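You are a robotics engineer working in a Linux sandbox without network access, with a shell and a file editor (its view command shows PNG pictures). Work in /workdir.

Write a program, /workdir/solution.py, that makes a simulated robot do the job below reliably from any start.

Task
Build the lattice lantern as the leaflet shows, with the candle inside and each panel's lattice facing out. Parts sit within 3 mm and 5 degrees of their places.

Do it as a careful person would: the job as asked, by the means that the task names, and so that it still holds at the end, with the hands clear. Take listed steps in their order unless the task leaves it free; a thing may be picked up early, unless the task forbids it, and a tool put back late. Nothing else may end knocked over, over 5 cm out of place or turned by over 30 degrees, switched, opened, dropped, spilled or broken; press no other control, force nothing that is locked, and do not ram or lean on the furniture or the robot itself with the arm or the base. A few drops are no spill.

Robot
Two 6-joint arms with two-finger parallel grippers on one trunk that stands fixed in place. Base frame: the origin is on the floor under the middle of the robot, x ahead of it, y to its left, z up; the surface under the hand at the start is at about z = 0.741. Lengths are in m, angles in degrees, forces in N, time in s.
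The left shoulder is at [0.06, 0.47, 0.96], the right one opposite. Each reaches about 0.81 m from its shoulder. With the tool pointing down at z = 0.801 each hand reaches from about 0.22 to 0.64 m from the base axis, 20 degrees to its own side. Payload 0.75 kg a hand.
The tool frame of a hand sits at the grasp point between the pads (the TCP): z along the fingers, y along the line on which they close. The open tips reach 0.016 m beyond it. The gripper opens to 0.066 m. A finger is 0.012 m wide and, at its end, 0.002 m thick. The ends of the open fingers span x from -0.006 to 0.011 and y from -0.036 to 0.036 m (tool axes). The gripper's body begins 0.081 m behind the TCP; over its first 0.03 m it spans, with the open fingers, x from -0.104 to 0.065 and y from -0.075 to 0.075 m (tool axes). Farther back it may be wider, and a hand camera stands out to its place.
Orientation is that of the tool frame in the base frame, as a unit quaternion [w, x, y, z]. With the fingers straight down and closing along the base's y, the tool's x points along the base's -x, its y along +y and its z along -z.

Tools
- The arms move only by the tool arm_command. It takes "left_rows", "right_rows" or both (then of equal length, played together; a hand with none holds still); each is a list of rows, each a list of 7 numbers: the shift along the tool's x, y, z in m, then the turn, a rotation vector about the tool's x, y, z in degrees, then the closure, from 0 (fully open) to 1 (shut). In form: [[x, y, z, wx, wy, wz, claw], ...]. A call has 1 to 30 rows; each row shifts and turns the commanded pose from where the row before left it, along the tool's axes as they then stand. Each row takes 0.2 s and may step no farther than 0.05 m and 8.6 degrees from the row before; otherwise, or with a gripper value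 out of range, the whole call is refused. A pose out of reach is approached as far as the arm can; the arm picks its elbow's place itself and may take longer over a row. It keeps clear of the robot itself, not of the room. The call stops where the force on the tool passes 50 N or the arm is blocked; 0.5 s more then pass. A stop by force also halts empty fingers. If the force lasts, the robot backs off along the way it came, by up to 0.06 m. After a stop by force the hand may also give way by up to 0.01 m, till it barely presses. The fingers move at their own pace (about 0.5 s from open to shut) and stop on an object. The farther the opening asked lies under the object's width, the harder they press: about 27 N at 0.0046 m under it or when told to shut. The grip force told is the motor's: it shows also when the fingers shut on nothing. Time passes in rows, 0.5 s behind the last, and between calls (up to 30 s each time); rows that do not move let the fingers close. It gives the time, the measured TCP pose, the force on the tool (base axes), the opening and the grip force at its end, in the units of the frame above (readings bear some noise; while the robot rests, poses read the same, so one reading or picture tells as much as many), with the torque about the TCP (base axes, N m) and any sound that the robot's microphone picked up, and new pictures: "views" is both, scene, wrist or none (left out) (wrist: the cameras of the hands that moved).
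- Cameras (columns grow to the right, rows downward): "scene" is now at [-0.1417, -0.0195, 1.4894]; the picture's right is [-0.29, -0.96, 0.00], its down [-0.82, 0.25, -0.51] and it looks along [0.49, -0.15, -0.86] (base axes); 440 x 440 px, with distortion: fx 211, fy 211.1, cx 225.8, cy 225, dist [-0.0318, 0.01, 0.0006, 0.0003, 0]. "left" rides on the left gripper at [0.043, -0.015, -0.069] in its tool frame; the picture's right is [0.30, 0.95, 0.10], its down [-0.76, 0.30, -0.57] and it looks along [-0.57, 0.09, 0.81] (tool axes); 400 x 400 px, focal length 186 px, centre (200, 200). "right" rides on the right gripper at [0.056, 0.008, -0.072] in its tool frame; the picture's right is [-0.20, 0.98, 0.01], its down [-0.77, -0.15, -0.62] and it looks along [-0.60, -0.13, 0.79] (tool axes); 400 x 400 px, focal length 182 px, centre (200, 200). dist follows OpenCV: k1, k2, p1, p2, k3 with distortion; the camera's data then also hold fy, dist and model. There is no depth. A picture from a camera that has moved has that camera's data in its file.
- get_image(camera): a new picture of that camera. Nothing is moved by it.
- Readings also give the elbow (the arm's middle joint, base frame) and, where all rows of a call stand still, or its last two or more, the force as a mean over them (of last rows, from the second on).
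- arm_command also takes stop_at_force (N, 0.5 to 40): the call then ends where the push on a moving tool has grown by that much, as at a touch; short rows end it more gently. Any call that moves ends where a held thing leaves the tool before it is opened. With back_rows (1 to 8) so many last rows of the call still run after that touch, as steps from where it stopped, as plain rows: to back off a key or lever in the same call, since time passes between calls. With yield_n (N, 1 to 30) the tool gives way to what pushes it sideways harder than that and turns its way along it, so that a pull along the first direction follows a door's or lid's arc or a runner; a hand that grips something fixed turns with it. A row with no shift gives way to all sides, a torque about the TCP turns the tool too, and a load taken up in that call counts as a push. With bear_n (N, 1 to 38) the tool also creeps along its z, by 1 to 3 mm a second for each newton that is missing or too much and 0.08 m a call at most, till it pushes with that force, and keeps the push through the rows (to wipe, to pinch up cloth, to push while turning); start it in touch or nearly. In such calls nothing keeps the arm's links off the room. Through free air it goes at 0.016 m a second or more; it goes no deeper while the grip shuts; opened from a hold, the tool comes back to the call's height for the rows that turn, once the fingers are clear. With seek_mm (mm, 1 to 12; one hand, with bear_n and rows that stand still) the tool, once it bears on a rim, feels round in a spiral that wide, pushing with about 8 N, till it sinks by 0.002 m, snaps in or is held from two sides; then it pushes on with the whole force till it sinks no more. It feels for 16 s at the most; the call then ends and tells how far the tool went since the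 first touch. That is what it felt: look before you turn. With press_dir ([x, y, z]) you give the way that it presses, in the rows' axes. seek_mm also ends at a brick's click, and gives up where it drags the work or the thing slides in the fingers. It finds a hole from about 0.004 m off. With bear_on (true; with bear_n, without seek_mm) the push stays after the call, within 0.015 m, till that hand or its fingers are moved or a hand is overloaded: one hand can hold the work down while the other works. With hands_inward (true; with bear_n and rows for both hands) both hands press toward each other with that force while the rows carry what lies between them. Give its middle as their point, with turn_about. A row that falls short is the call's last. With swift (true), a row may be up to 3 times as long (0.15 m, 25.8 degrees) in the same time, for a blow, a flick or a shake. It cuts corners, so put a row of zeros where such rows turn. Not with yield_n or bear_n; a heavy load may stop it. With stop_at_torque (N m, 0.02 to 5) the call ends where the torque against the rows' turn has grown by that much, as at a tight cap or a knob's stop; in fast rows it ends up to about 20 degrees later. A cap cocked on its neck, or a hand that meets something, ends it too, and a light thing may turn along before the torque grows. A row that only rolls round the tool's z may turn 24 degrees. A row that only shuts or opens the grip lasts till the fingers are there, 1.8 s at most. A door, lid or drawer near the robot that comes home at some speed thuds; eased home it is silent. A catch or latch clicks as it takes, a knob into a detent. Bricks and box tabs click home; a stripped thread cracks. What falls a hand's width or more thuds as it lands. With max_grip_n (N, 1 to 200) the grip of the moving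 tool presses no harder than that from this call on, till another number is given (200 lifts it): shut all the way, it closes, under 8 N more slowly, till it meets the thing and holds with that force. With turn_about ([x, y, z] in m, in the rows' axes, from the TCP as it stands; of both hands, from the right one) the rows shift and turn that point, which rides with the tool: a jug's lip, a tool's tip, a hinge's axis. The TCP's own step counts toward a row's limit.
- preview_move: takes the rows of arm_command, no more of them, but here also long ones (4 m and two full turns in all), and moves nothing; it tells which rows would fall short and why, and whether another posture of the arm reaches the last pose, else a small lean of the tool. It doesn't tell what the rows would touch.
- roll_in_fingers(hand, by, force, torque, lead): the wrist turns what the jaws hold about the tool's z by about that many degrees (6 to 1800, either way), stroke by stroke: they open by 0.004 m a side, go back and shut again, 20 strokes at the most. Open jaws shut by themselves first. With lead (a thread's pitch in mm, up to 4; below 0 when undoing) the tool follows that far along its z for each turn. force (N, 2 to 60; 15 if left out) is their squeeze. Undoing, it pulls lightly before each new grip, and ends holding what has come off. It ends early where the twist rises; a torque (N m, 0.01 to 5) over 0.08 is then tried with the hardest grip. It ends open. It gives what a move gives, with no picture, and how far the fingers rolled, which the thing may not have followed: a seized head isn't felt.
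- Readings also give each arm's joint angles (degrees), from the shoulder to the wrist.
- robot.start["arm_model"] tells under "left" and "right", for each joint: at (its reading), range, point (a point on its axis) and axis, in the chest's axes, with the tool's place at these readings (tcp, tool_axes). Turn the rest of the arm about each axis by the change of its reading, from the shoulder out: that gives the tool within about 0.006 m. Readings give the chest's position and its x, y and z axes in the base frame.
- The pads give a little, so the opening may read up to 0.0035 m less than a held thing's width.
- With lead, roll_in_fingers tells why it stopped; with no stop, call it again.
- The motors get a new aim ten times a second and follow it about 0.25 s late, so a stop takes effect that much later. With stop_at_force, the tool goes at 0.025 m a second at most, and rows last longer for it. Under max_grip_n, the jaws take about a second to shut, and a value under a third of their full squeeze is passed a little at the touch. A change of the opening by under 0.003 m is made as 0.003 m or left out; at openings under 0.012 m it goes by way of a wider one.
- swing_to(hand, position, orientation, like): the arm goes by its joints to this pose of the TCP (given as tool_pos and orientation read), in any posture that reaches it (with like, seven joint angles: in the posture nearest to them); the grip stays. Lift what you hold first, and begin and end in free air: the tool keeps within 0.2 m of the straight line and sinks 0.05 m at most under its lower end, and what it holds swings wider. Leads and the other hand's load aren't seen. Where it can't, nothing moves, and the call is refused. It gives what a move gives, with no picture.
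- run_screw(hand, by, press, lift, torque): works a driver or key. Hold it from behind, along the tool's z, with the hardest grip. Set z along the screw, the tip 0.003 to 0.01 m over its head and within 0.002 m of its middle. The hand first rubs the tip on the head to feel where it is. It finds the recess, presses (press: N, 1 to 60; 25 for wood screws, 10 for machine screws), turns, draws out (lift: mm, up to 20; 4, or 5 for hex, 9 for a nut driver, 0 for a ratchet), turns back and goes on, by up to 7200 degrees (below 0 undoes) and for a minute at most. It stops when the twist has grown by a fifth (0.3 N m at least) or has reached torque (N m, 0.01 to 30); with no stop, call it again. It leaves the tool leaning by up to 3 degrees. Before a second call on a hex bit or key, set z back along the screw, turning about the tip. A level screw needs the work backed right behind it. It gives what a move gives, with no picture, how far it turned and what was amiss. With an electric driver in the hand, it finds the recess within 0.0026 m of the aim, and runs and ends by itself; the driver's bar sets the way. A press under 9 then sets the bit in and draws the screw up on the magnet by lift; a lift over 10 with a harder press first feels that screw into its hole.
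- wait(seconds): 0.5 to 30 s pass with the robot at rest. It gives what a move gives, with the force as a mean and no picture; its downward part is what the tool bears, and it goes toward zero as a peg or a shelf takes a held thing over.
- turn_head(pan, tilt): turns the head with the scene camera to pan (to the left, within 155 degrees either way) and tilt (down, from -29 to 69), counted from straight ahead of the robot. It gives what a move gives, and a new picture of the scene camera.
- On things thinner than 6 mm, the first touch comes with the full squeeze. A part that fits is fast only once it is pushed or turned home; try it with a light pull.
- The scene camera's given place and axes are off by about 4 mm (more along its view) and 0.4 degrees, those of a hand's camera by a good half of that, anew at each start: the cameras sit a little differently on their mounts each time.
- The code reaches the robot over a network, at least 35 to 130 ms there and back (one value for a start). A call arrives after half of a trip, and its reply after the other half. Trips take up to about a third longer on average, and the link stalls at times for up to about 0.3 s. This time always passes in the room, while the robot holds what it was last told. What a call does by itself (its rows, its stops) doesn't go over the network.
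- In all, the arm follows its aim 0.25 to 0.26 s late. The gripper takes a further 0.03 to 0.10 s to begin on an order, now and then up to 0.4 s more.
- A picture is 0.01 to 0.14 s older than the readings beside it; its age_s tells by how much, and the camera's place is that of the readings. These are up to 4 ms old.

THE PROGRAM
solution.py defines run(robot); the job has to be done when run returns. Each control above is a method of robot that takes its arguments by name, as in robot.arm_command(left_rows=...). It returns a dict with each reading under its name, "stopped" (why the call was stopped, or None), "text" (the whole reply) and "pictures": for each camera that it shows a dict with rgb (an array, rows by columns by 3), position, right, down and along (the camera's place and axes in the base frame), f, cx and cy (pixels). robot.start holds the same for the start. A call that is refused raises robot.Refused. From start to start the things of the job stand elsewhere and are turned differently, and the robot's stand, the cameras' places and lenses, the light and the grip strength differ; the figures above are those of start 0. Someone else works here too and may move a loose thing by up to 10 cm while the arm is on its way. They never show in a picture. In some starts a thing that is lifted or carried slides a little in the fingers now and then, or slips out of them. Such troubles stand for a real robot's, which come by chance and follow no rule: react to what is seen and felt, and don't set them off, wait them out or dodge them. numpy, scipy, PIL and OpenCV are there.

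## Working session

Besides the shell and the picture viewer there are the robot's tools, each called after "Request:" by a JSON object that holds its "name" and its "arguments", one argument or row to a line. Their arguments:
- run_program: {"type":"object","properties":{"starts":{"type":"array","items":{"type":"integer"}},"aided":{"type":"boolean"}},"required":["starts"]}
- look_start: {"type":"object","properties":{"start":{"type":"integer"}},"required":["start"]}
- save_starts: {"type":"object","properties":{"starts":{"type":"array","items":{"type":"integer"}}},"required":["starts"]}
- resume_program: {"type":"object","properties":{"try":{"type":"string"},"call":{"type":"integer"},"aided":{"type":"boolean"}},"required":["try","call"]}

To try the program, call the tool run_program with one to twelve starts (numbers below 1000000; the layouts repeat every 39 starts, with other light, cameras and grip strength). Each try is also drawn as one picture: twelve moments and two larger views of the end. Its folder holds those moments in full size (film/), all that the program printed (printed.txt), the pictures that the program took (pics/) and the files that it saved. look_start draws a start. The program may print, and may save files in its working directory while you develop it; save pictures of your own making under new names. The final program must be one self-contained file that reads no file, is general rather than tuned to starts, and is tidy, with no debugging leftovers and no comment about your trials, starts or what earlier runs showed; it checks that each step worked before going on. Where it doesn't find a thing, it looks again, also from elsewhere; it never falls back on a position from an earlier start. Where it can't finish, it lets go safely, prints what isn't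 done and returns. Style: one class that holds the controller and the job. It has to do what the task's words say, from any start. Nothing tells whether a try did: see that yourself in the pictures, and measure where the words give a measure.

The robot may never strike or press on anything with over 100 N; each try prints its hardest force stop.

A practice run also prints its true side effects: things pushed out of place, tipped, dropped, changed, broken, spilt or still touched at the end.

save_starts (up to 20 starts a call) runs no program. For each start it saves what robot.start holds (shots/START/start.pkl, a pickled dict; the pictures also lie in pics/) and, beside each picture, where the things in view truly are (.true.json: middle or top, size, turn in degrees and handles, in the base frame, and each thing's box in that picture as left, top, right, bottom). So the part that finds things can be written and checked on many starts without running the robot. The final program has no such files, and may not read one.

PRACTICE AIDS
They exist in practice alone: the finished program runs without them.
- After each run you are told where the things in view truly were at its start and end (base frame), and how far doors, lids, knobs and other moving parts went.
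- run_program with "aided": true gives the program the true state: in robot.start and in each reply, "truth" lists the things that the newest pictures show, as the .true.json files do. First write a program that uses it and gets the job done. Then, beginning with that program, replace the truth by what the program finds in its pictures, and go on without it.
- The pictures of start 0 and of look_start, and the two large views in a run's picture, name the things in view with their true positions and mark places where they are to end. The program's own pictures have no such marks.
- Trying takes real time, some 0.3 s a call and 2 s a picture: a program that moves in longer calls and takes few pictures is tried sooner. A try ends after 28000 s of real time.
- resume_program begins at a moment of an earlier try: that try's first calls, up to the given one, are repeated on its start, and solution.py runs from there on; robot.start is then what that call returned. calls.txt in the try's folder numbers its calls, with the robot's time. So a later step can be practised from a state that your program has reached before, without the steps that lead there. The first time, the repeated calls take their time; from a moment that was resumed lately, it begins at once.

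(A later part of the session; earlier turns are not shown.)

```bash
cd /workdir; sed -n 1,290p src/d_job.py
```

```text
    # ------------------------------------------------------------------------ finding the parts

    def adopt(self, picture, part):
        """Takes a lost part's place from a picture, if it shows there."""
        score, local, growth = self.detect(picture, part)
        if score > 0.08:
            part.local, part.home, part.misses, part.sightings = local, local, 0, 0
            self.doubt(part.states, np.sqrt(np.diag(self.on_table(part, 10, 4))), afresh=True)
            if self.covariance[1, 1] > 0.025 ** 2:
                self.correct(np.eye(len(self.covariance))[1] * growth)
                self.covariance[1, 1] = 0.02 ** 2
        return score > 0.08

    def recover(self, pictures, part, place):
        """Takes a fallen part's pose from several pictures of a place, if it shows there."""
        def evidence(local):
            part.local = local
            if part.kind in FACES:
                return self.pose(part)[:3, Z] @ (self.middle(part) - place)
            return sum(len(edges) * (edge_match(picture, view[None], edges)[0] - 0.12)
                       for picture, view, edges in self.sights(pictures, [part], 8))

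        part.sightings = part.misses = 0
        poses, found = self.landings(pictures, part, place), []
        while len(poses) and len(found) < 6:
            part.local = shift(z=-self.table) @ poses[0]
            poses = poses[length(apply(poses, self.hulls(part)[0]).mean(1) - self.middle(part)) > 0.02]
            score = self.refit(part, pictures, self.jolted(part), TWELFTHS[:None if part.kind == "post" else 1])
            clear = gaps(self.middle(part)[None], np.zeros(1), self.obstacles(skip=[part])) > 0
            found.append((score * clear, part.local))
        score, local = max(found, key=lambda item: item[0])
        turns = self.likenesses(part)
        part.local = max(local @ turns[[0, len(turns) // 2]], key=evidence) if score > CERTAIN else None
        return score > CERTAIN

    def likenesses(self, part):
        middle = shift(*self.hulls(part)[0].mean(0))
        return middle @ LIKENESSES[part.kind] @ inverse(middle)

    def jolted(self, part):
        """Covariance, in a part's own axes, of small shifts and of small turns about its middle."""
        moves = adjoint(shift(*self.hulls(part)[0].mean(0))) * spread(3, 3)
        return moves @ moves.T

    @staticmethod
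    def on_table(part, sliding, turning):
        """Covariance, in a part's own axes, of so many small moves on the table."""
        moves = np.kron(np.eye(2), part.local[:3, :3].T) * ON_TABLE * np.repeat([sliding, turning], 3)
        return moves @ moves.T

    def find(self, part, by_head):
        """Searches the table for a part: with the head, if that is still worth trying, then with the hands."""
        overview = self.look_from_head()
        part.local = part.parent = None
        for member in self.family(part):
            member.facing *= member.fitted
        places = [part.last_seen] * (part.last_seen is not None) + SEARCH_PLACES
        if not (by_head and self.adopt(overview, part) or any(self.seek(part, place) for place in places)):
            part.decoys = []
            raise RuntimeError(f"{part.name} is nowhere to be seen")
        self.map_room(overview)

    def seek(self, part, place):
        """Looks for a part round a place on the table, for a fallen one from all sides; tells whether it is there."""
        place = np.r_[place, self.table]
        arm, pictures = self.free_arm(place), []
        if not part.fallen:
            self.aim_camera(arm, place[None], 0.3, keep_out=self.low_air())
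            return self.adopt(self.look(arm), part)
        covered = [other for other in self.located() if length(self.middle(other.parent or other) - place) < 0.15]
        for _ in range(6):
            self.aim_camera(arm, place + box_points(box(120, 120, 30, 31), 0.06), 0.22, pictures, keep_out=self.low_air())
            pictures.append(self.look(arm, covered))
        return self.recover(pictures, part, place)

    def low_air(self):
        """The layer over the table in which parts may stand, as an obstacle."""
        return [(shift(z=self.table), box(2000, 2000, 0, 165))]

    def free_arm(self, point):
        """The empty hand that is nearest to a point, with the other one out of its way."""
        arm = self.nearest_arm(point)
        if arm.part:
            arm = self.other(arm)
        self.park(self.other(arm))
        return arm

    def survey(self):
        """Finds the parts and calibrates both arms on them."""
        roots = [part for part in self.parts if not part.parent]
        for part in roots:
            part.local = None
        for arm in self.arms:
            home = arm.shoulder @ links(self.parked(arm))[-1]
            self.read(self.robot.swing_to(hand=arm.name, position=home[:3, 3].tolist(), orientation=[0, 0, 1, 0]))
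            self.doubt(arm.states, ARM_ERRORS, afresh=True)
            arm.slack = np.zeros(6)
        picture = self.look_from_head()
        roots = [part for part in roots if self.adopt(picture, part) or part in self.stands]
        self.map_room(picture)
        for stand in self.stands:
            if stand.local is None:
                self.find(stand, by_head=False)
        for arm in self.arms:
            near = sorted(roots, key=lambda part: length(self.middle(part) - arm.shoulder[:3, 3]))[:4]
            self.park(self.other(arm))
            postures = []
            for part in [self.base, *near, self.base, *near[1:], self.base]:
                self.aim_camera(arm, self.outline(self.family(part), 25), 0.26, (), postures, self.low_air())
                picture = self.look(arm)
                if not part.sightings:
                    self.track(picture, part)
                postures.append(arm.joints)
            if self.base.misses:
                raise RuntimeError(f"the {arm.name} hand's pictures do not agree with each other")
        self.surveyed = True

    def agreement(self, members, pictures, prior=np.diag(spread(1, 1) ** 2)):
        """How well the pictures agree with the poses of some parts; what doesn't show cannot disagree."""
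        sights = self.sights(pictures, members, 25)
        return self.align(sights, np.pad(prior, (0, 1)))[1] if sights else 1

    def confirm(self, root, pictures):
        """Raises if the pictures show that a thing on the table, with all it carries, has been moved."""
        if self.agreement(self.family(root), pictures, self.on_table(root, 1, 1)) < CONVINCING:
            root.misses = MISSES
            raise RuntimeError(f"{root.name} is not where it was")

    def measure(self, root):
        """Measures a thing on the table from two sides, and seeks it if it is gone; gives the pictures."""
        for _ in range(4):
            sought = root.local is None or root.misses >= MISSES
            if sought:
                self.find(root, by_head=len(root.decoys) < 2 and not root.fallen)
            arm, pictures = self.free_arm(self.middle(root)), []
            for _ in range(2):
                self.aim_camera(arm, self.outline(self.family(root)[1:] or [root]), 0.17, pictures)
                pictures.append(self.look(arm, self.family(root)))
            turns = self.likenesses(root)[:None if sought and root in self.stands else 1]
            prior, needed = (self.jolted(root), CERTAIN) if root.fallen else (self.on_table(root, 5, 5), CONVINCING)
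            if self.refit(root, pictures, prior, turns) > needed:
                self.track(pictures[-1], root)
                if not root.misses:
                    root.decoys = []
                    return pictures
            elif sought:
                root.decoys.append(self.middle(root)[:2])
            root.misses = MISSES
        raise RuntimeError(f"{root.name} cannot be made out")

    def inspect(self, parts, pictures):
        """Adds pictures from more sides till it is clear how some parts stand; gives the clear ones."""
        arm = pictures[0].camera
        unclear = [part for part in parts if not self.is_read(part) or self.agreement([part], pictures) < CERTAIN]
        while (unclear := [part for part in unclear if not self.make_out(part, pictures)]) and len(pictures) < 7:
            self.aim_camera(arm, self.outline(unclear[:1]), 0.17, pictures)
            pictures.append(self.look(arm, unclear))
        if len(unclear) == len(parts):
            raise RuntimeError(f"it cannot be told which way {unclear[0].name} faces")
        return [part for part in parts if part not in unclear]

    def make_out(self, part, pictures):
        """Measures how a part sits in its stand and reads its faces; tells whether that is clear now."""
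        part.facing, turns = np.zeros(2), QUARTERS[:None if part.kind == "post" else 1]
        if part.parent and self.refit(part, pictures, np.diag(PLAY[part.parent.kind] ** 2), turns) <= CONVINCING:
            if len(self.sights(pictures, [part], 25)) > 3:
                self.lose(part)
                raise RuntimeError(f"{part.name} has left its place")
            return False
        for picture in pictures if part.kind in FACES else ():
            self.read_faces(picture, part)
        return self.is_read(part)

    # ------------------------------------------------------------------------ gripping

    def holds(self, arm, part):
        return abs(arm.opening + MM - self.widths(part)).min() < 3 * MM

    def grip(self, arm, part, grasp, skew=0.0):
        """Brings the open hand over a part and shuts it; gives the grasp that it has truly got."""
        def tool(back=0.0):
            return skewed(self.pose(part) @ grasp, skew, self.jaws(part)) @ shift(z=-back)

        self.set_opening(arm, max(self.jaws(part), 0 if part.arm else 0.04))
        self.travel(arm, self.solve(arm, tool(STAND_OFF)))
        if part.arm:
            self.measure_held(part)
        else:
            root = part.parent or part
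            self.doubt(root.states, np.sqrt(np.diag(self.on_table(root, 1, 1))))
            self.confirm(root, [self.look(arm)])
        self.set_opening(arm, self.jaws(part))
        for back, tolerance in ((25, 2), (8, 2), (0, 0.8)):
            self.settle(arm, tool(back * MM), (tool() @ PINCH)[:3, 3], tolerance * MM)
        missed = between(tool() @ PINCH, self.tool(arm) @ PINCH)
        if length(missed[:3]) < 4 * MM:
            self.set_opening(arm, 0)
            if self.holds(arm, part) or skew and arm.opening > 3 * MM:
                missed = between(self.pose(part) @ grasp @ PINCH, self.tool(arm) @ PINCH)
                return grasp @ PINCH @ twist(missed * [1, 0, 1, 0, 1, 0]) @ inverse(PINCH)
        self.let_go(arm, part)
        part.fumbles.append(grasp)
        if len(part.fumbles) > 1 and not part.arm and part not in self.stands:
            self.lose(part)
        raise RuntimeError(f"the {arm.name} hand has missed {part.name}")

    def attach(self, arm, part, grasp):
        part.arm, part.parent, part.local, part.fitted, arm.part = arm, None, inverse(grasp), False, part
        self.doubt(part.states, spread(1.5, 1.5), afresh=True)

    def let_go(self, arm, part):
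        """Opens the fingers a little and draws the hand back along them."""
        arm.part = None
        self.set_opening(arm, self.jaws(part))
        self.glide(arm, self.tool(arm) @ shift(z=-STAND_OFF))

    def check_hold(self, arm):
        """Raises, and marks the part as lost, if it has left the fingers."""
        part = arm.part
        if part and not self.holds(arm, part):
            arm.part = None
            self.lose(part)
            raise RuntimeError(f"{part.name} has slipped out of the fingers")

    def lose(self, part):
        part.fitted, part.fallen, part.last_seen = False, True, self.middle(part)[:2]
        part.arm = part.parent = part.local = None

    def pick(self, arm, part, grasp, skew):
        stand, lift = part.parent, self.lift(part)
        self.park(self.other(arm))
        self.attach(arm, part, self.grip(arm, part, grasp, skew))
        if stand:
            self.doubt(stand.states, 2 * ON_TABLE)
        self.glide(arm, shift(z=lift) @ self.tool(arm))
        self.check_hold(arm)

    def measure_held(self, part):
        """Measures, with both hands' cameras, how a part sits in the fingers; gives the pictures."""
        self.check_hold(part.arm)
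        pictures = [self.look(arm, [part]) for arm in (self.other(part.arm), part.arm)]
        for slip in (3, 10):
            moves = adjoint(inverse(part.local) @ PINCH) * spread((slip, 0.6, slip), (1, slip, 1))
            score, part.misses = self.refit(part, pictures, moves @ moves.T), 0
            self.track(pictures[0], part)
            if score > CONVINCING and not part.misses:
                break
        if score <= CONVINCING:
            raise RuntimeError(f"{part.name} cannot be made out in the fingers")
        self.track(pictures[1], part)
        return pictures

    def hand_over(self, part, taker, grasp, meeting):
        giver = part.arm
        self.park(taker)
        self.travel(giver, self.solve(giver, meeting @ inverse(part.local)))
        self.aim_camera(taker, self.outline([part]), 0.17)
        self.measure_held(part)
        self.attach(taker, part, self.grip(taker, part, grasp))
        self.let_go(giver, part)
        self.check_hold(taker)

    def set_down(self, part, keep_out=()):
        """Puts a held part on a free place of the table, lying if the grasp allows it."""
        arm, others = part.arm, self.obstacles(skip=[part]) + list(keep_out)
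        self.park(self.other(arm))
        x, y, yaws = combinations(np.arange(0.24, 0.6, 0.03), SIDE[arm.name] * np.arange(-0.1, 0.6, 0.03),
                                  np.arange(12) * 30 * DEG)
        lying = RESTS[part.kind][0]
        rests = [shift(z=-apply(lying, self.hulls(part)[0])[:, Z].min()) @ lying] + [shift()] * (part.kind in FACES)
        places = np.vstack([shift(x, y, self.table) @ turn(Z, yaws) @ rest for rest in rests])
        tools = places @ inverse(part.local)
        joints = self.solve(arm, np.array([tools, shift(z=LIFT) @ tools @ shift(z=-STAND_OFF)]))
        costs = (strain(joints).max(0) + 0.2 * length(joints[0] - arm.joints) + 5 * length(places[:, :2, 3] - HANDY_PLACE)
                 - 300 * self.margin(part, places, others) + 10 * (np.arange(len(places)) >= len(x)))
        hand = hand_balls(self.jaws(part))
        usable = (index for batch in np.array_split(np.argsort(costs)[:np.isfinite(costs).sum()], 20) if len(batch)
                  for index in batch[self.clearance(arm, joints[0, batch], hand, others) > 0])
        place = places[next(usable, costs.argmin())]
        self.travel(arm, self.solve(arm, shift(z=LIFT) @ place @ inverse(part.local)))
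        for height in (0.01, -MM):
            self.glide(arm, shift(z=height) @ place @ inverse(part.local))
        part.arm, part.local = None, shift(z=-self.table) @ place
        self.doubt(part.states, np.sqrt(np.diag(self.on_table(part, 3, 3))), afresh=True)
        self.let_go(arm, part)

    def put_aside(self, part, keep_out):
        self.measure(part)
        costs = self.pickings(part)
```

```bash
cd /workdir; sed -n 291,560p src/d_job.py
```

```text
        if np.isinf(costs.min()):
            raise RuntimeError(f"{part.name} cannot be taken out of the way")
        skew, hand, grasp = np.unravel_index(costs.argmin(), costs.shape)
        self.pick(self.arms[hand], part, self.grasps(part)[0][grasp], SKEWS[skew])
        self.set_down(part, keep_out)

    def nudge(self, panel):
        """Drags a panel that lies too flat to be pinched, with the shut fingers on its face, till an edge stands out."""
        start, middle, others, moves = panel.local, self.middle(panel), self.obstacles(skip=[panel]), []
        for step in np.vstack([TUMBLES[:, :3, X] * distance for distance in (0.025, 0.04)]):
            panel.local = start @ shift(*step)
            sheet = apply(self.pose(panel), box_points(self.hulls(panel)[0] * [1, 0, 1], 3 * MM))
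            if gaps(sheet, np.zeros(1), others) > -1.5 * MM:
                moves.append((self.pickings(panel).min() + 50 * length(step), self.middle(panel) - middle))
        panel.local = start
        cost, move = min(moves, key=lambda item: item[0], default=(np.inf, np.zeros(3)))
        yaws, tilts = combinations(np.arange(0, 360, 15) * DEG, np.arange(-48, 49, 12) * DEG)
        strokes = np.array([fingertips_at(middle + share * move + [0, 0, rise], yaws, tilts)
                            for share, rise in ((0, LIFT), (0, FINE), (0, 0), (1, 0), (1, LIFT))])
        arm = self.free_arm(middle)
        joints = self.solve(arm, strokes)
        gap = np.min([self.clearance(arm, stage, hand_balls(0, FINE), others) for stage in joints], 0)
        costs = np.where(gap > 0, cost + strain(joints).max(0) + abs(tilts), np.inf)
        if np.isinf(costs.min()):
            raise RuntimeError(f"{panel.name} lies where it cannot be taken")
        self.set_opening(arm, 0)
        self.travel(arm, joints[0, costs.argmin()])
        self.settle(arm, strokes[1, costs.argmin()], middle, MM)
        self.glide(arm, strokes[2:, costs.argmin()], 4 * MM, catch_up=0)
        self.lose(panel)

    def slide(self, stand):
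        """Slides the base or the rack to a better place, or clears the way for that; tells whether there is one."""
        move = self.better_place(stand)
        if move and move.arm.part:
            self.set_down(move.arm.part)
        elif move and move.in_way:
            self.put_aside(move.in_way[0], [(pose, self.hulls(stand)[0]) for pose in move.way])
        elif move:
            self.drag(stand, move.arm, move.grasp, move.way[1:])
        return bool(move)

    def drag(self, stand, arm, grasp, way):
        self.park(self.other(arm))
        grasp, start = self.grip(arm, stand, grasp), self.pose(stand)
        try:
            for pose in way:
                self.glide(arm, pose @ grasp, 0.006)
                if not self.holds(arm, stand):
                    raise RuntimeError(f"{stand.name} has slipped out of the fingers")
        finally:
            stand.local = stand.local @ twist(between(start, self.tool(arm) @ inverse(grasp)) * (ON_TABLE > 0))
            self.doubt(stand.states, 4 * ON_TABLE)
            self.let_go(arm, stand)
        self.measure(stand)

    # ------------------------------------------------------------------------ fitting

    def above(self, part, heights):
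        """Poses of a part at these heights over its seat."""
        return self.pose(self.base) @ part.seat @ shift(z=heights)

    def offset(self, part):
        return between(self.above(part, 0), self.pose(part))

    def lower(self, part, heights, pace=0.012, catch_up=0.75):
        self.glide(part.arm, self.above(part, heights) @ inverse(part.local), pace, catch_up)

    def watch(self, part):
        """Measures a held part against the lantern."""
        self.doubt(self.base.states, ON_TABLE)
        pictures = self.measure_held(part)
        self.confirm(self.base, pictures)
        return pictures

    def pass_ledge(self, part, ledge, aside):
        """Tries once to lower a part past heights at which it can catch, with the aim this far aside.

        If it lands on a rim, it is rubbed round and, failing that, raised again.
        Gives how far off the part has landed, or None if it is in.
        """
        def entered():
            return self.offset(part)[Z] < ledge[-1] - ENTERED

        aims = self.above(part, ledge[[0, 0, -1]] + np.array([4, 1, -5.5]) * MM) @ shift(*aside)
        self.settle(part.arm, aims[0] @ inverse(part.local), aims[0, :3, 3], 0.8 * MM)
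        self.glide(part.arm, aims[1:] @ inverse(part.local), 2 * MM)
        landing = self.offset(part)[:2]
        if not entered():
            self.glide(part.arm, aims[-1] @ SPIRAL @ inverse(part.local), 2 * MM, catch_up=0)
        if entered():
            self.watch(part)
        if entered():
            return None
        self.lower(part, ledge[0] + 7 * MM, catch_up=0)
        self.watch(part)
        return landing

    def sink(self, part):
        """Lowers a part into its seat, ledge by ledge and stage by stage, as far as the fingers have room."""
        arm, depths = part.arm, np.linspace(0, 1.5 * SLIDE * (part.kind == "panel"), 7)
        room = self.clearance(arm, self.solve(arm, self.above(part, depths) @ inverse(part.local)),
                              hand_balls(self.jaws(part), FINE), self.obstacles(arm))
        depth, aside, misses, snags = depths[room.clip(None, 5 * MM).argmax()], np.zeros(2), 0, 0
        ledges = np.array(HANDLING[part.kind].ledges) * MM * self.scale
        while (height := self.offset(part)[Z]) > depth + (1.5 + 0.5 * snags) * MM and misses < 8 and snags < 5:
            ahead = ledges[height > ledges[:, -1] - ENTERED]
            if len(ahead):
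                landing = self.pass_ledge(part, ahead[0], aside)
                if landing is not None:
                    misses += 1
                    aside = self.random.normal(-0.3 * landing.clip(-2 * MM, 2 * MM), 0.12 * MM * min(misses, 7))
                continue
            aim = max(height - 0.02, depth - (1.5 + 2 * snags) * MM)
            self.lower(part, aim, 4 * MM, catch_up=0.75 * (height < ledges.min() - 0.015))
            stuck = self.offset(part)[Z] > max(aim, depth) + 6 * MM
            snags += stuck or aim < depth
            if stuck:
                self.lower(part, self.offset(part)[Z] + 3 * MM, catch_up=0)
                self.watch(part)
        if height > min(depth + SLIDE, ledges.min() - ENTERED):
            raise RuntimeError(f"{part.name} does not go into its seat")

    def insert(self, part):
        """Brings a held part over its seat, lowers it in under the other hand's camera and lets it go.

        A part that has lain on the table only has its faces read there, as its route may have to change.
        """
        arm, helper, mouth = part.arm, self.other(part.arm), self.mouth(part.kind)
        self.park(helper)
        self.travel(arm, self.solve(arm, self.above(part, mouth + HOVER) @ inverse(part.local)))
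        swept = self.solve(arm, self.above(part, np.linspace(0, mouth, 3)) @ inverse(part.local))
        rim = box_points(self.hulls(part)[0] * [1, 1, 0], 0.02)
        self.aim_camera(helper, thinned(np.vstack(apply(self.above(part, mouth + np.array([MM, 0.014])), rim)), 40),
                        0.11 + 0.4 * np.ptp(rim[:, X]), postures=part.watched_from,
                        keep_out=[item for joints in swept for item in self.arm_boxes(arm, joints)])
        pictures = self.watch(part)
        if not self.is_read(part):
            self.inspect([part], pictures)
            return
        part.watched_from.append(helper.joints)
        try:
            self.lower(part, mouth + 7 * MM)
            self.watch(part)
            self.sink(part)
        except RuntimeError:
            self.reviewed = False
            if arm.part:
                self.lower(part, mouth + HOVER, catch_up=0)
            raise
        part.arm, part.parent, part.local = None, self.base, part.seat.copy()
        self.doubt(part.states, PLAY["base"], afresh=True)
        self.let_go(arm, part)
        self.doubt(self.base.states, 2 * ON_TABLE)
        self.check_seat(part, [self.look(camera, [part]) for camera in (helper, arm)])

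    def check_seat(self, part, pictures):
        """Measures whether a part sits in its seat, and looks from more sides before it says no."""
        for _ in range(3):
            seen = self.refit(part, pictures, np.diag(PLAY["base"] ** 2)) > CONVINCING
            error = between(part.seat, part.local) * [part.kind != "panel", 1, 1, 1, 1, part.kind != "candle"]
            part.fitted = bool(seen and length(error[:3]) < 3 * MM and length(error[3:]) < 4 * DEG)
            if part.fitted:
                part.local = part.seat @ twist(error.clip(-SEATED, SEATED))
                self.doubt(part.states, SEATED, afresh=True)
                return
            arm = self.free_arm(self.middle(part))
            self.aim_camera(arm, self.outline([part]), 0.17, pictures)
            pictures = pictures[-2:] + [self.look(arm, [part])]
        if not seen:
            self.lose(part)
        raise RuntimeError(f"{part.name} does not sit in its seat")

    # ------------------------------------------------------------------------ the job

    def undone(self):
        """The parts that are still to be fitted, in the leaflet's order."""
        return [part for kind in ORDER for part in self.all_of(kind) if not part.fitted]

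    def next_parts(self):
        """Measures the parts to choose from next; where there is trouble, loose ones and those in a stand take turns."""
        parts = [part for part in self.undone() if part.kind == self.undone()[0].kind]
        first = min(parts, key=lambda part: (part.parent is not self.base, part.rounds, not part.fallen))
        parts = [part for part in parts if part is first or part.parent and part.parent is first.parent]
        for part in parts:
            part.rounds += 1
            part.fallen |= part.rounds > 2 and not part.parent
        pictures = self.measure(first.parent or first)
        if first.parent:
            parts = self.inspect(parts, pictures)
            if first.parent.kind == "rack":
                self.slide(first.parent)
        return parts

    def fit_next(self):
        """Fits one more part, or makes room for it."""
        for stand in self.stands:
            if (stand.local is None or stand.misses >= MISSES) and (stand is self.base or self.family(stand)[1:]):
                self.measure(stand)
        if not self.family(self.base)[1:] and self.slides < 8 and self.slide(self.base):
            self.slides += 1
            return
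        parts = [arm.part for arm in self.arms if arm.part]
        if parts and parts[0].kind != self.undone()[0].kind:
            self.set_down(parts.pop())
        if not parts:
            parts = self.next_parts()
        route = self.next_route(parts)
        if not route and parts[0].kind == "panel" and not (parts[0].parent or parts[0].arm):
            self.nudge(parts[0])
            raise RuntimeError(f"{parts[0].name} had no free edge")
        if not route:
            raise RuntimeError(f"{parts[0].name} cannot be brought to a seat")
        part, part.seat = route.part, route.seat
        for arm, grasp, meeting in route.legs:
            if meeting is not None:
                self.hand_over(part, arm, grasp, meeting)
            elif not part.arm:
                self.pick(arm, part, grasp, route.skew)
        self.insert(part)
        self.reviewed = bool(self.undone())

    def review(self):
        """Checks that all that has been fitted still sits in its seat."""
        pictures = self.measure(self.base)
        for part in self.family(self.base)[1:]:
            if part.fitted and self.agreement([part], pictures) < CONVINCING:
                self.check_seat(part, pictures)
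        self.reviewed = True

    def next_step(self):
        for arm in self.arms:
            self.check_hold(arm)
        if not self.surveyed:
            self.survey()
        elif not self.reviewed:
            self.review()
        else:
            self.fit_next()

    def attempt(self, step, *arguments):
        """Runs a step and tells whether it worked."""
        try:
            step(*arguments)
        except Exception as trouble:
            print(f"Trouble: {trouble}")
            return False
        return True

    def build(self):
        troubles = 0
        while (self.undone() or not self.reviewed) and troubles < PATIENCE:
            troubles += not self.attempt(self.next_step)
        for arm in self.arms:
            if self.attempt(self.check_hold, arm) and arm.part:
                self.attempt(self.set_down, arm.part)
        for arm in self.arms:
            self.attempt(self.park, arm)
        if self.undone():
            print("Not fitted:", ", ".join(part.name for part in self.undone()))


def run(robot):
    LanternBuilder(robot).build()
```

```bash
cd /workdir; sed -n 1,330p src/b_see.py
```

```text
class LanternBuilder:
    """Controls both arms and builds the lantern."""

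    def __init__(self, robot):
        self.robot = robot
        self.random = np.random.default_rng(0)
        self.table, self.scale = 0.741, 1.0
        self.covariance = np.diag([0.008, 0.05]) ** 2
        self.parts = []
        self.arms = [self.new_arm(name) for name in SIDE]
        self.head = Record(name="scene", mount=camera_pose(robot.start["pictures"]["scene"]))
        self.stands = self.list_parts()
        self.base = self.stands[0]
        self.room, self.shared, self.slides = None, {}, 0
        self.surveyed, self.reviewed = False, True
        self.read(robot.start)

    # ------------------------------------------------------------------------ the estimate

    def new_states(self, deviations):
        """Adds unknowns to the filter and returns their indices."""
        first = len(self.covariance)
        self.covariance = np.pad(self.covariance, (0, len(deviations)))
        states = np.arange(first, len(self.covariance))
        self.doubt(states, deviations)
        return states

    def doubt(self, states, deviations, afresh=False):
        """Adds uncertainty to some unknowns, or sets it afresh."""
        if afresh:
            self.covariance[states] = 0
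            self.covariance[:, states] = 0
        self.covariance[states, states] += deviations ** 2

    def new_arm(self, name):
        start, shoulder, states = self.robot.start, shift(0.06, 0.47 * SIDE[name], 0.96), self.new_states(ARM_ERRORS)
        return Record(
            name=name, shoulder=shoulder, joints=None, aim=None, slack=np.zeros(6), closure=0.0,
            opening=FULL_OPENING, part=None, states=states,
            stand=shoulder, stand_states=states[:6], offsets=np.zeros(6), offset_states=states[6:12],
            mount=inverse(self.told_tool(name, start)) @ camera_pose(start["pictures"][name]), mount_states=states[12:],
            jitter=np.zeros(6), jitter_states=self.new_states(np.zeros(6)))

    def new_part(self, kind, parent=None, local=None, deviations=np.zeros(6)):
        """A part's local pose counts from the hand that holds it, its parent, or else the table."""
        name = f"{kind} {len(self.all_of(kind)) + 1}"
        part = Record(name=name, kind=kind, parent=parent, arm=None, local=local, home=local, seat=None,
                      fitted=False, fallen=False, states=self.new_states(deviations), sightings=0, misses=0, rounds=0,
                      facing=np.zeros(2), last_seen=None, decoys=[], watched_from=[], fumbles=[])
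        self.parts.append(part)
        return part

    def list_parts(self):
        """Enters all that the job needs, and gives the things on which others stand."""
        base, rack, holder = (self.new_part(kind) for kind in ("base", "rack", "holder"))
        for slot in RACK_SLOTS:
            self.new_part("panel", rack, shift(0, slot * MM, 10 * MM), PLAY["rack"])
        for x, y in CORNERS:
            self.new_part("post", holder, shift(35 * x * MM, 35 * y * MM, 16 * MM), PLAY["holder"])
        for kind in ("candle", "rail", "rail", "handle"):
            self.new_part(kind)
        return base, rack, holder

    def all_of(self, kind):
        return [part for part in self.parts if part.kind == kind]

    def family(self, part):
        return [part] + [child for child in self.parts if child.parent is part]

    def located(self):
        return [part for part in self.parts if (part.parent or part).local is not None]

    def other(self, arm):
        return self.arms[arm is self.arms[0]]

    def tool(self, arm, joints=None):
        """True pose of the tool at the present joint readings, or at the given ones."""
        return arm.stand @ links((arm.joints if joints is None else joints) + arm.offsets)[-1]

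    def solve(self, arm, tools):
        """Joint readings at which the tool truly has these poses."""
        return solve_links(inverse(arm.stand) @ tools) - arm.offsets

    def eye(self, camera):
        if camera is self.head:
            return camera.mount
        return self.tool(camera) @ camera.mount @ twist(camera.jitter)

    def pose(self, part):
        if part.arm:
            return self.tool(part.arm) @ part.local
        return (self.pose(part.parent) if part.parent else shift(z=self.table)) @ part.local

    def is_read(self, part):
        """Tells whether it is known which way the part's grooves or lattice face."""
        return part.kind not in FACES or all(part.facing[axis] >= 1 for axis in FACES[part.kind][3])

    def shape(self, part):
        return SHAPES["unseen post" if part.kind == "post" and not part.sightings else part.kind]

    def hulls(self, part):
        return SHAPES[part.kind].hulls * self.scale

    def middle(self, part):
        return apply(self.pose(part), self.hulls(part)[0]).mean(0)

    def tool_motion(self, arm):
        """How the tool moves in the room with each unknown."""
        motion = np.zeros((6, len(self.covariance)))
        motion[:, arm.stand_states] = adjoint(arm.stand)
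        motion[:, arm.offset_states] = joint_twists(arm.stand @ links(arm.joints + arm.offsets))
        return motion

    def part_motion(self, part):
        """How a part moves in the room with each unknown."""
        pose = self.pose(part)
        if part.arm:
            motion = self.tool_motion(part.arm)
        elif part.parent:
            motion = self.part_motion(part.parent)
            motion[:3, 1] += (pose - self.pose(part.parent))[:3, 3]
        else:
            motion = np.zeros((6, len(self.covariance)))
            motion[Z, 0] = 1
        motion[:, part.states] = adjoint(pose)
        return motion

    def seen_motion(self, part, arm):
        """How a part moves and grows before a hand's camera with each unknown, in the part's axes."""
        motion = self.tool_motion(arm)
        motion[:, arm.mount_states] = motion[:, arm.jitter_states] = adjoint(self.eye(arm))
        motion = adjoint(inverse(self.pose(part))) @ (self.part_motion(part) - motion)
        return np.vstack([motion, np.arange(len(self.covariance)) == 1])

    def correct(self, change):
        """Applies a step of the filter to all that it estimates."""
        self.table += change[0]
        self.scale *= 1 + change[1]
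        for arm in self.arms:
            arm.stand = arm.stand @ twist(change[arm.stand_states])
            arm.offsets = arm.offsets + change[arm.offset_states]
            arm.mount = arm.mount @ twist(change[arm.mount_states])
            arm.jitter = arm.jitter + change[arm.jitter_states]
        for part in self.parts:
            if part.local is not None:
                part.local = part.local @ twist(change[part.states])
            if part.parent:
                part.local[:3, 3] *= 1 + change[1]

    # ------------------------------------------------------------------------ tracking

    def screens(self):
        """Poses and boxes of the parts, which can block a view."""
        return [(self.pose(part), self.shape(part).boxes * self.scale) for part in self.located()]

    def picture(self, camera, shot):
        """A developed picture that knows from where it was taken and where the hands were."""
        picture = develop(shot)
        if camera is self.head:
            camera.mount = camera_pose(shot)
        picture.camera, picture.eye = camera, self.eye(camera)
        picture.hands = [(self.tool(arm), hand_boxes(arm.opening)[:-1 if arm is camera else None])
                         for arm in self.arms]
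        return picture

    def in_view(self, picture, points):
        """Tells which points of the room the picture shows."""
        eye = picture.eye
        shown = in_frame(picture, project(picture, apply(inverse(eye), points)))
        for pose, boxes in picture.hands + self.screens():
            if shown.any():
                shown[shown] = ~hidden(points[shown], eye[:3, 3], pose, boxes)
        return shown

    def edges_of(self, part, frame):
        """A part's edges at their true size, with its pose in the wanted axes given as frame."""
        edges = self.shape(part).edges.copy()
        edges[:, :12] = (edges[:, :12].reshape(-1, 3) @ frame[:3, :3].T).reshape(-1, 12)
        edges[:, :3] = edges[:, :3] * self.scale + frame[:3, 3]
        edges[:, 12] += 100 * self.parts.index(part)
        return edges

    def sight(self, picture, members):
        """The picture, the first member's pose before its camera, and the members' edge points that show."""
        pose = self.pose(members[0])
        edges = np.vstack([self.edges_of(member, inverse(pose) @ self.pose(member)) for member in members])
        view = inverse(picture.eye) @ pose
        sight = inverse(view)[:3, 3] - edges[:, :3]
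        pixels, along = trace(picture, view, edges)
        facing = np.maximum((sight * edges[:, 6:9]).sum(1), (sight * edges[:, 9:12]).sum(1)) > 0
        spaced = np.diff(np.cumsum(length(along).clip(0, 1.5)) // 1.5, prepend=0) > 0
        edges = edges[facing & spaced & (length(along) > 0.15) & in_frame(picture, pixels)]
        return picture, view, edges[self.in_view(picture, apply(pose, edges[:, :3]))]

    def sights(self, pictures, members, least):
        """The sights in which more than so many edge points show."""
        return [sight for sight in (self.sight(picture, members) for picture in pictures) if len(sight[2]) > least]

    def align(self, sights, prior):
        """Searches the prior's range for the twist and growth that lay a part's edges on the pictures'.

        Each sight is a picture, the part's pose before its camera, and the edges that show in it.
        Gives the step and its score.
        """
        values, vectors = np.linalg.eigh(prior)
        basis = (vectors * np.sqrt(values.clip(0))).T
        sights = [(picture, view, balanced(edges)) for picture, view, edges in sights]
        reach = max(length(length(trace(picture, view @ grown(basis), edges)[0]
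                                  - trace(picture, view, edges)[0]).mean(1)) for picture, view, edges in sights)
        best, count = np.zeros((1, 7)), int(np.clip(60 * reach ** 2, 150, 5000))
        for width in 1.3 * 0.65 ** np.arange(2 + int(3.5 * np.log(reach + 1))):
            draws = np.vstack([best, np.resize(best, (count, 7)) + self.random.normal(0, width, (count, 7))])
            poses = grown(draws @ basis)
            scores = np.average([edge_match(picture, view @ poses, edges) for picture, view, edges in sights], 0,
                                [len(edges) for _, _, edges in sights]) - 0.002 * (draws ** 2).sum(1)
            best, count = draws[np.argsort(-scores)[:count // 30]], max(150, count * 2 // 3)
        return best[0] @ basis, scores.max()

    def fit_edges(self, picture, view, edges, prior, step):
        """Refines a twist on the picture's edges; gives its information and the share of edges found."""
        view = view @ grown(step)
        pixels, along = trace(picture, view, edges)
        normals = along[:, ::-1] * [-1, 1] / length(along)[:, None]
        offsets, strengths = edge_peaks(picture, pixels, normals)
        points, numbers = apply(view, edges[:, :3]), edges[:, 12].astype(int)
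        slope = np.c_[normals, -(normals * points[:, :2]).sum(1) / points[:, 2]] * picture.focal / points[:, 2:]
        slope = slope @ view[:3, :3]
        jacobian = np.c_[slope, np.cross(edges[:, :3], slope), (slope * edges[:, :3]).sum(1)]
        offsets = offsets + (jacobian @ step)[:, None]
        first, second = cKDTree(pixels).query_pairs(3.0, output_type="ndarray").T
        twins = (numbers[first] != numbers[second]) & (abs((normals[first] * normals[second]).sum(1)) > 0.9)
        bias = np.full(len(edges), 0.15)
        bias[np.r_[first[twins], second[twins]]] = 0.6
        variance = 0.3 ** 2 + np.bincount(numbers)[numbers] * bias ** 2
        rows = np.arange(len(edges))
        for width in (1.6, 1.3, 1.0, 0.8, 0.7, 0.7):
            errors = offsets - (jacobian @ step)[:, None]
            votes = strengths * np.exp(-0.5 * (errors / width) ** 2)
            nearest = votes.argmax(1)
            weighted = jacobian.T * votes[rows, nearest] / variance
            information, pull = weighted @ jacobian, weighted @ offsets[rows, nearest]
            force = np.linalg.solve(np.eye(7) + information @ prior, pull)
            step = prior @ force
        return Record(information=information, pull=pull, surprise=force @ step,
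                      support=np.average((votes[rows, nearest] / 0.4).clip(0, 1), weights=1 / bias))

    def track(self, picture, part):
        """Measures a part, with all that is fitted to it, in a hand's newest picture, and updates the estimate.

        Where a thing on the table doesn't match, the estimate is loosened so that the next picture can mend it.
        """
        family = self.family(part)
        _, view, edges = sight = self.sight(picture, [part] + [child for child in family[1:] if child.fitted])
        if len(edges) < 15:
            return
        motion = self.seen_motion(part, picture.camera)
        prior = motion @ self.covariance @ motion.T
        step = np.zeros(7)
        if np.sqrt(np.trace(prior[:3, :3])) * picture.focal > length(view[:3, 3]):
            step, _ = self.align([self.sight(picture, family) if family[1:] else sight], prior)
            edges = edges[in_frame(picture, trace(picture, view @ twist(step), edges)[0])]
        fit = self.fit_edges(picture, view, edges, prior, step) if len(edges) >= 15 else None
        resting = not (part.parent or part.arm or part.fallen)
        if not fit or fit.support < (0.8 if resting else 0.58) or fit.surprise > 30:
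            part.misses += len(edges) > 25
            if resting and len(edges) > 25:
                self.doubt(part.states, np.sqrt(np.diag(self.on_table(part, 4, 3))))
                self.doubt(picture.camera.states, 0.1 * ARM_ERRORS * (part in self.stands))
            return
        gain = self.covariance @ motion.T @ np.linalg.inv(np.eye(7) + fit.information @ prior)
        self.covariance -= gain @ fit.information @ motion @ self.covariance
        self.covariance = (self.covariance + self.covariance.T) / 2
        self.correct(gain @ fit.pull)
        picture.eye = self.eye(picture.camera)
        part.sightings, part.misses, part.last_seen = part.sightings + 1, 0, self.middle(part)[:2]

    def read_faces(self, picture, part):
        """Weighs which faces are dark in the middle (groove, lattice), and turns the model to suit."""
        depth, inner, border, axes = FACES[part.kind]
        heights, across = combinations(np.linspace(0.3, 0.82, 10) * self.hulls(part).max(),
                                       np.r_[-border, np.linspace(-inner, inner, 5), border] * self.scale * MM)
        patch = np.column_stack([np.full(len(across), (depth + 0.3) * self.scale * MM), across, heights])
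        for axis, side in itertools.product(axes, (1, -1)):
            view = inverse(picture.eye) @ self.pose(part) @ QUARTERS[axis + 1 - side]
            toward = inverse(view)[:3, 3] - patch.mean(0)
            pixels = project(picture, apply(view, patch)).reshape(10, 7, 2)
            rows = self.in_view(picture, apply(picture.eye @ view, patch)).reshape(10, 7).all(1)
            rows &= length(pixels[:, 0] - pixels[:, -1]) > 8
            if rows.sum() >= 3 and toward[X] > max(0.4 * abs(toward[Y]), 0.2 * length(toward)):
                light = lookup(picture.colour[..., 1], pixels)[rows]
                darker = np.median(light[:, [0, -1]].min(1) - light[:, 1:-1].mean(1))
                part.facing[axis] += side * np.clip((darker - 0.2) * 4, -0.7, 0.7)
        x, y = part.facing < 0
        quarters = 2 * y if part.kind == "panel" else [[0, 3], [1, 2]][int(x)][int(y)]
        part.facing = np.roll(abs(part.facing), quarters)
        self.reframe(part, QUARTERS[quarters])

    def reframe(self, part, change):
        """Moves a part's own axes, and its uncertainty with them."""
        part.local = part.local @ change
        self.covariance[part.states] = adjoint(inverse(change)) @ self.covariance[part.states]
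        self.covariance[:, part.states] = self.covariance[:, part.states] @ adjoint(inverse(change)).T

    def refit(self, part, pictures, prior, turns=QUARTERS[:1]):
        """Seeks a part's pose anew in several pictures at once, near each of some turns; gives the score."""
        prior, start, best, found = np.pad(prior, (0, 1)), part.local, 0, part.local
        members = [member for member in self.family(part) if member is part or member.fitted or len(turns) > 1]
        part.sightings += 1
        for guess in turns:
            part.local = start @ guess
            if sights := self.sights(pictures, members, 8):
                step, score = self.align(sights, prior)
                if score > best:
                    best, found = score, part.local @ twist(step)
        part.local = found if best > CONVINCING else start
        self.doubt(part.states, np.minimum(np.sqrt(np.diag(prior)[:6]), spread(0.8, 1)), afresh=True)
        return best

    def observe(self, arm, shot, leave=()):
        """Updates the estimate from a picture of this hand's camera, leaving some parts out."""
        arm.jitter = np.zeros(6)
        self.doubt(arm.jitter_states, spread(0.2, 0.05), afresh=True)
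        self.doubt(arm.stand_states, spread(0.07, 0))
        picture = self.picture(arm, shot)
        roots = [part for part in self.located() if not part.parent]
        for root in sorted(roots, key=lambda part: (part not in self.stands, -len(self.sight(picture, [part])[2]))):
            for part in self.family(root):
                if part not in leave and (part.sightings or part in self.stands or root.kind == "rack"):
```

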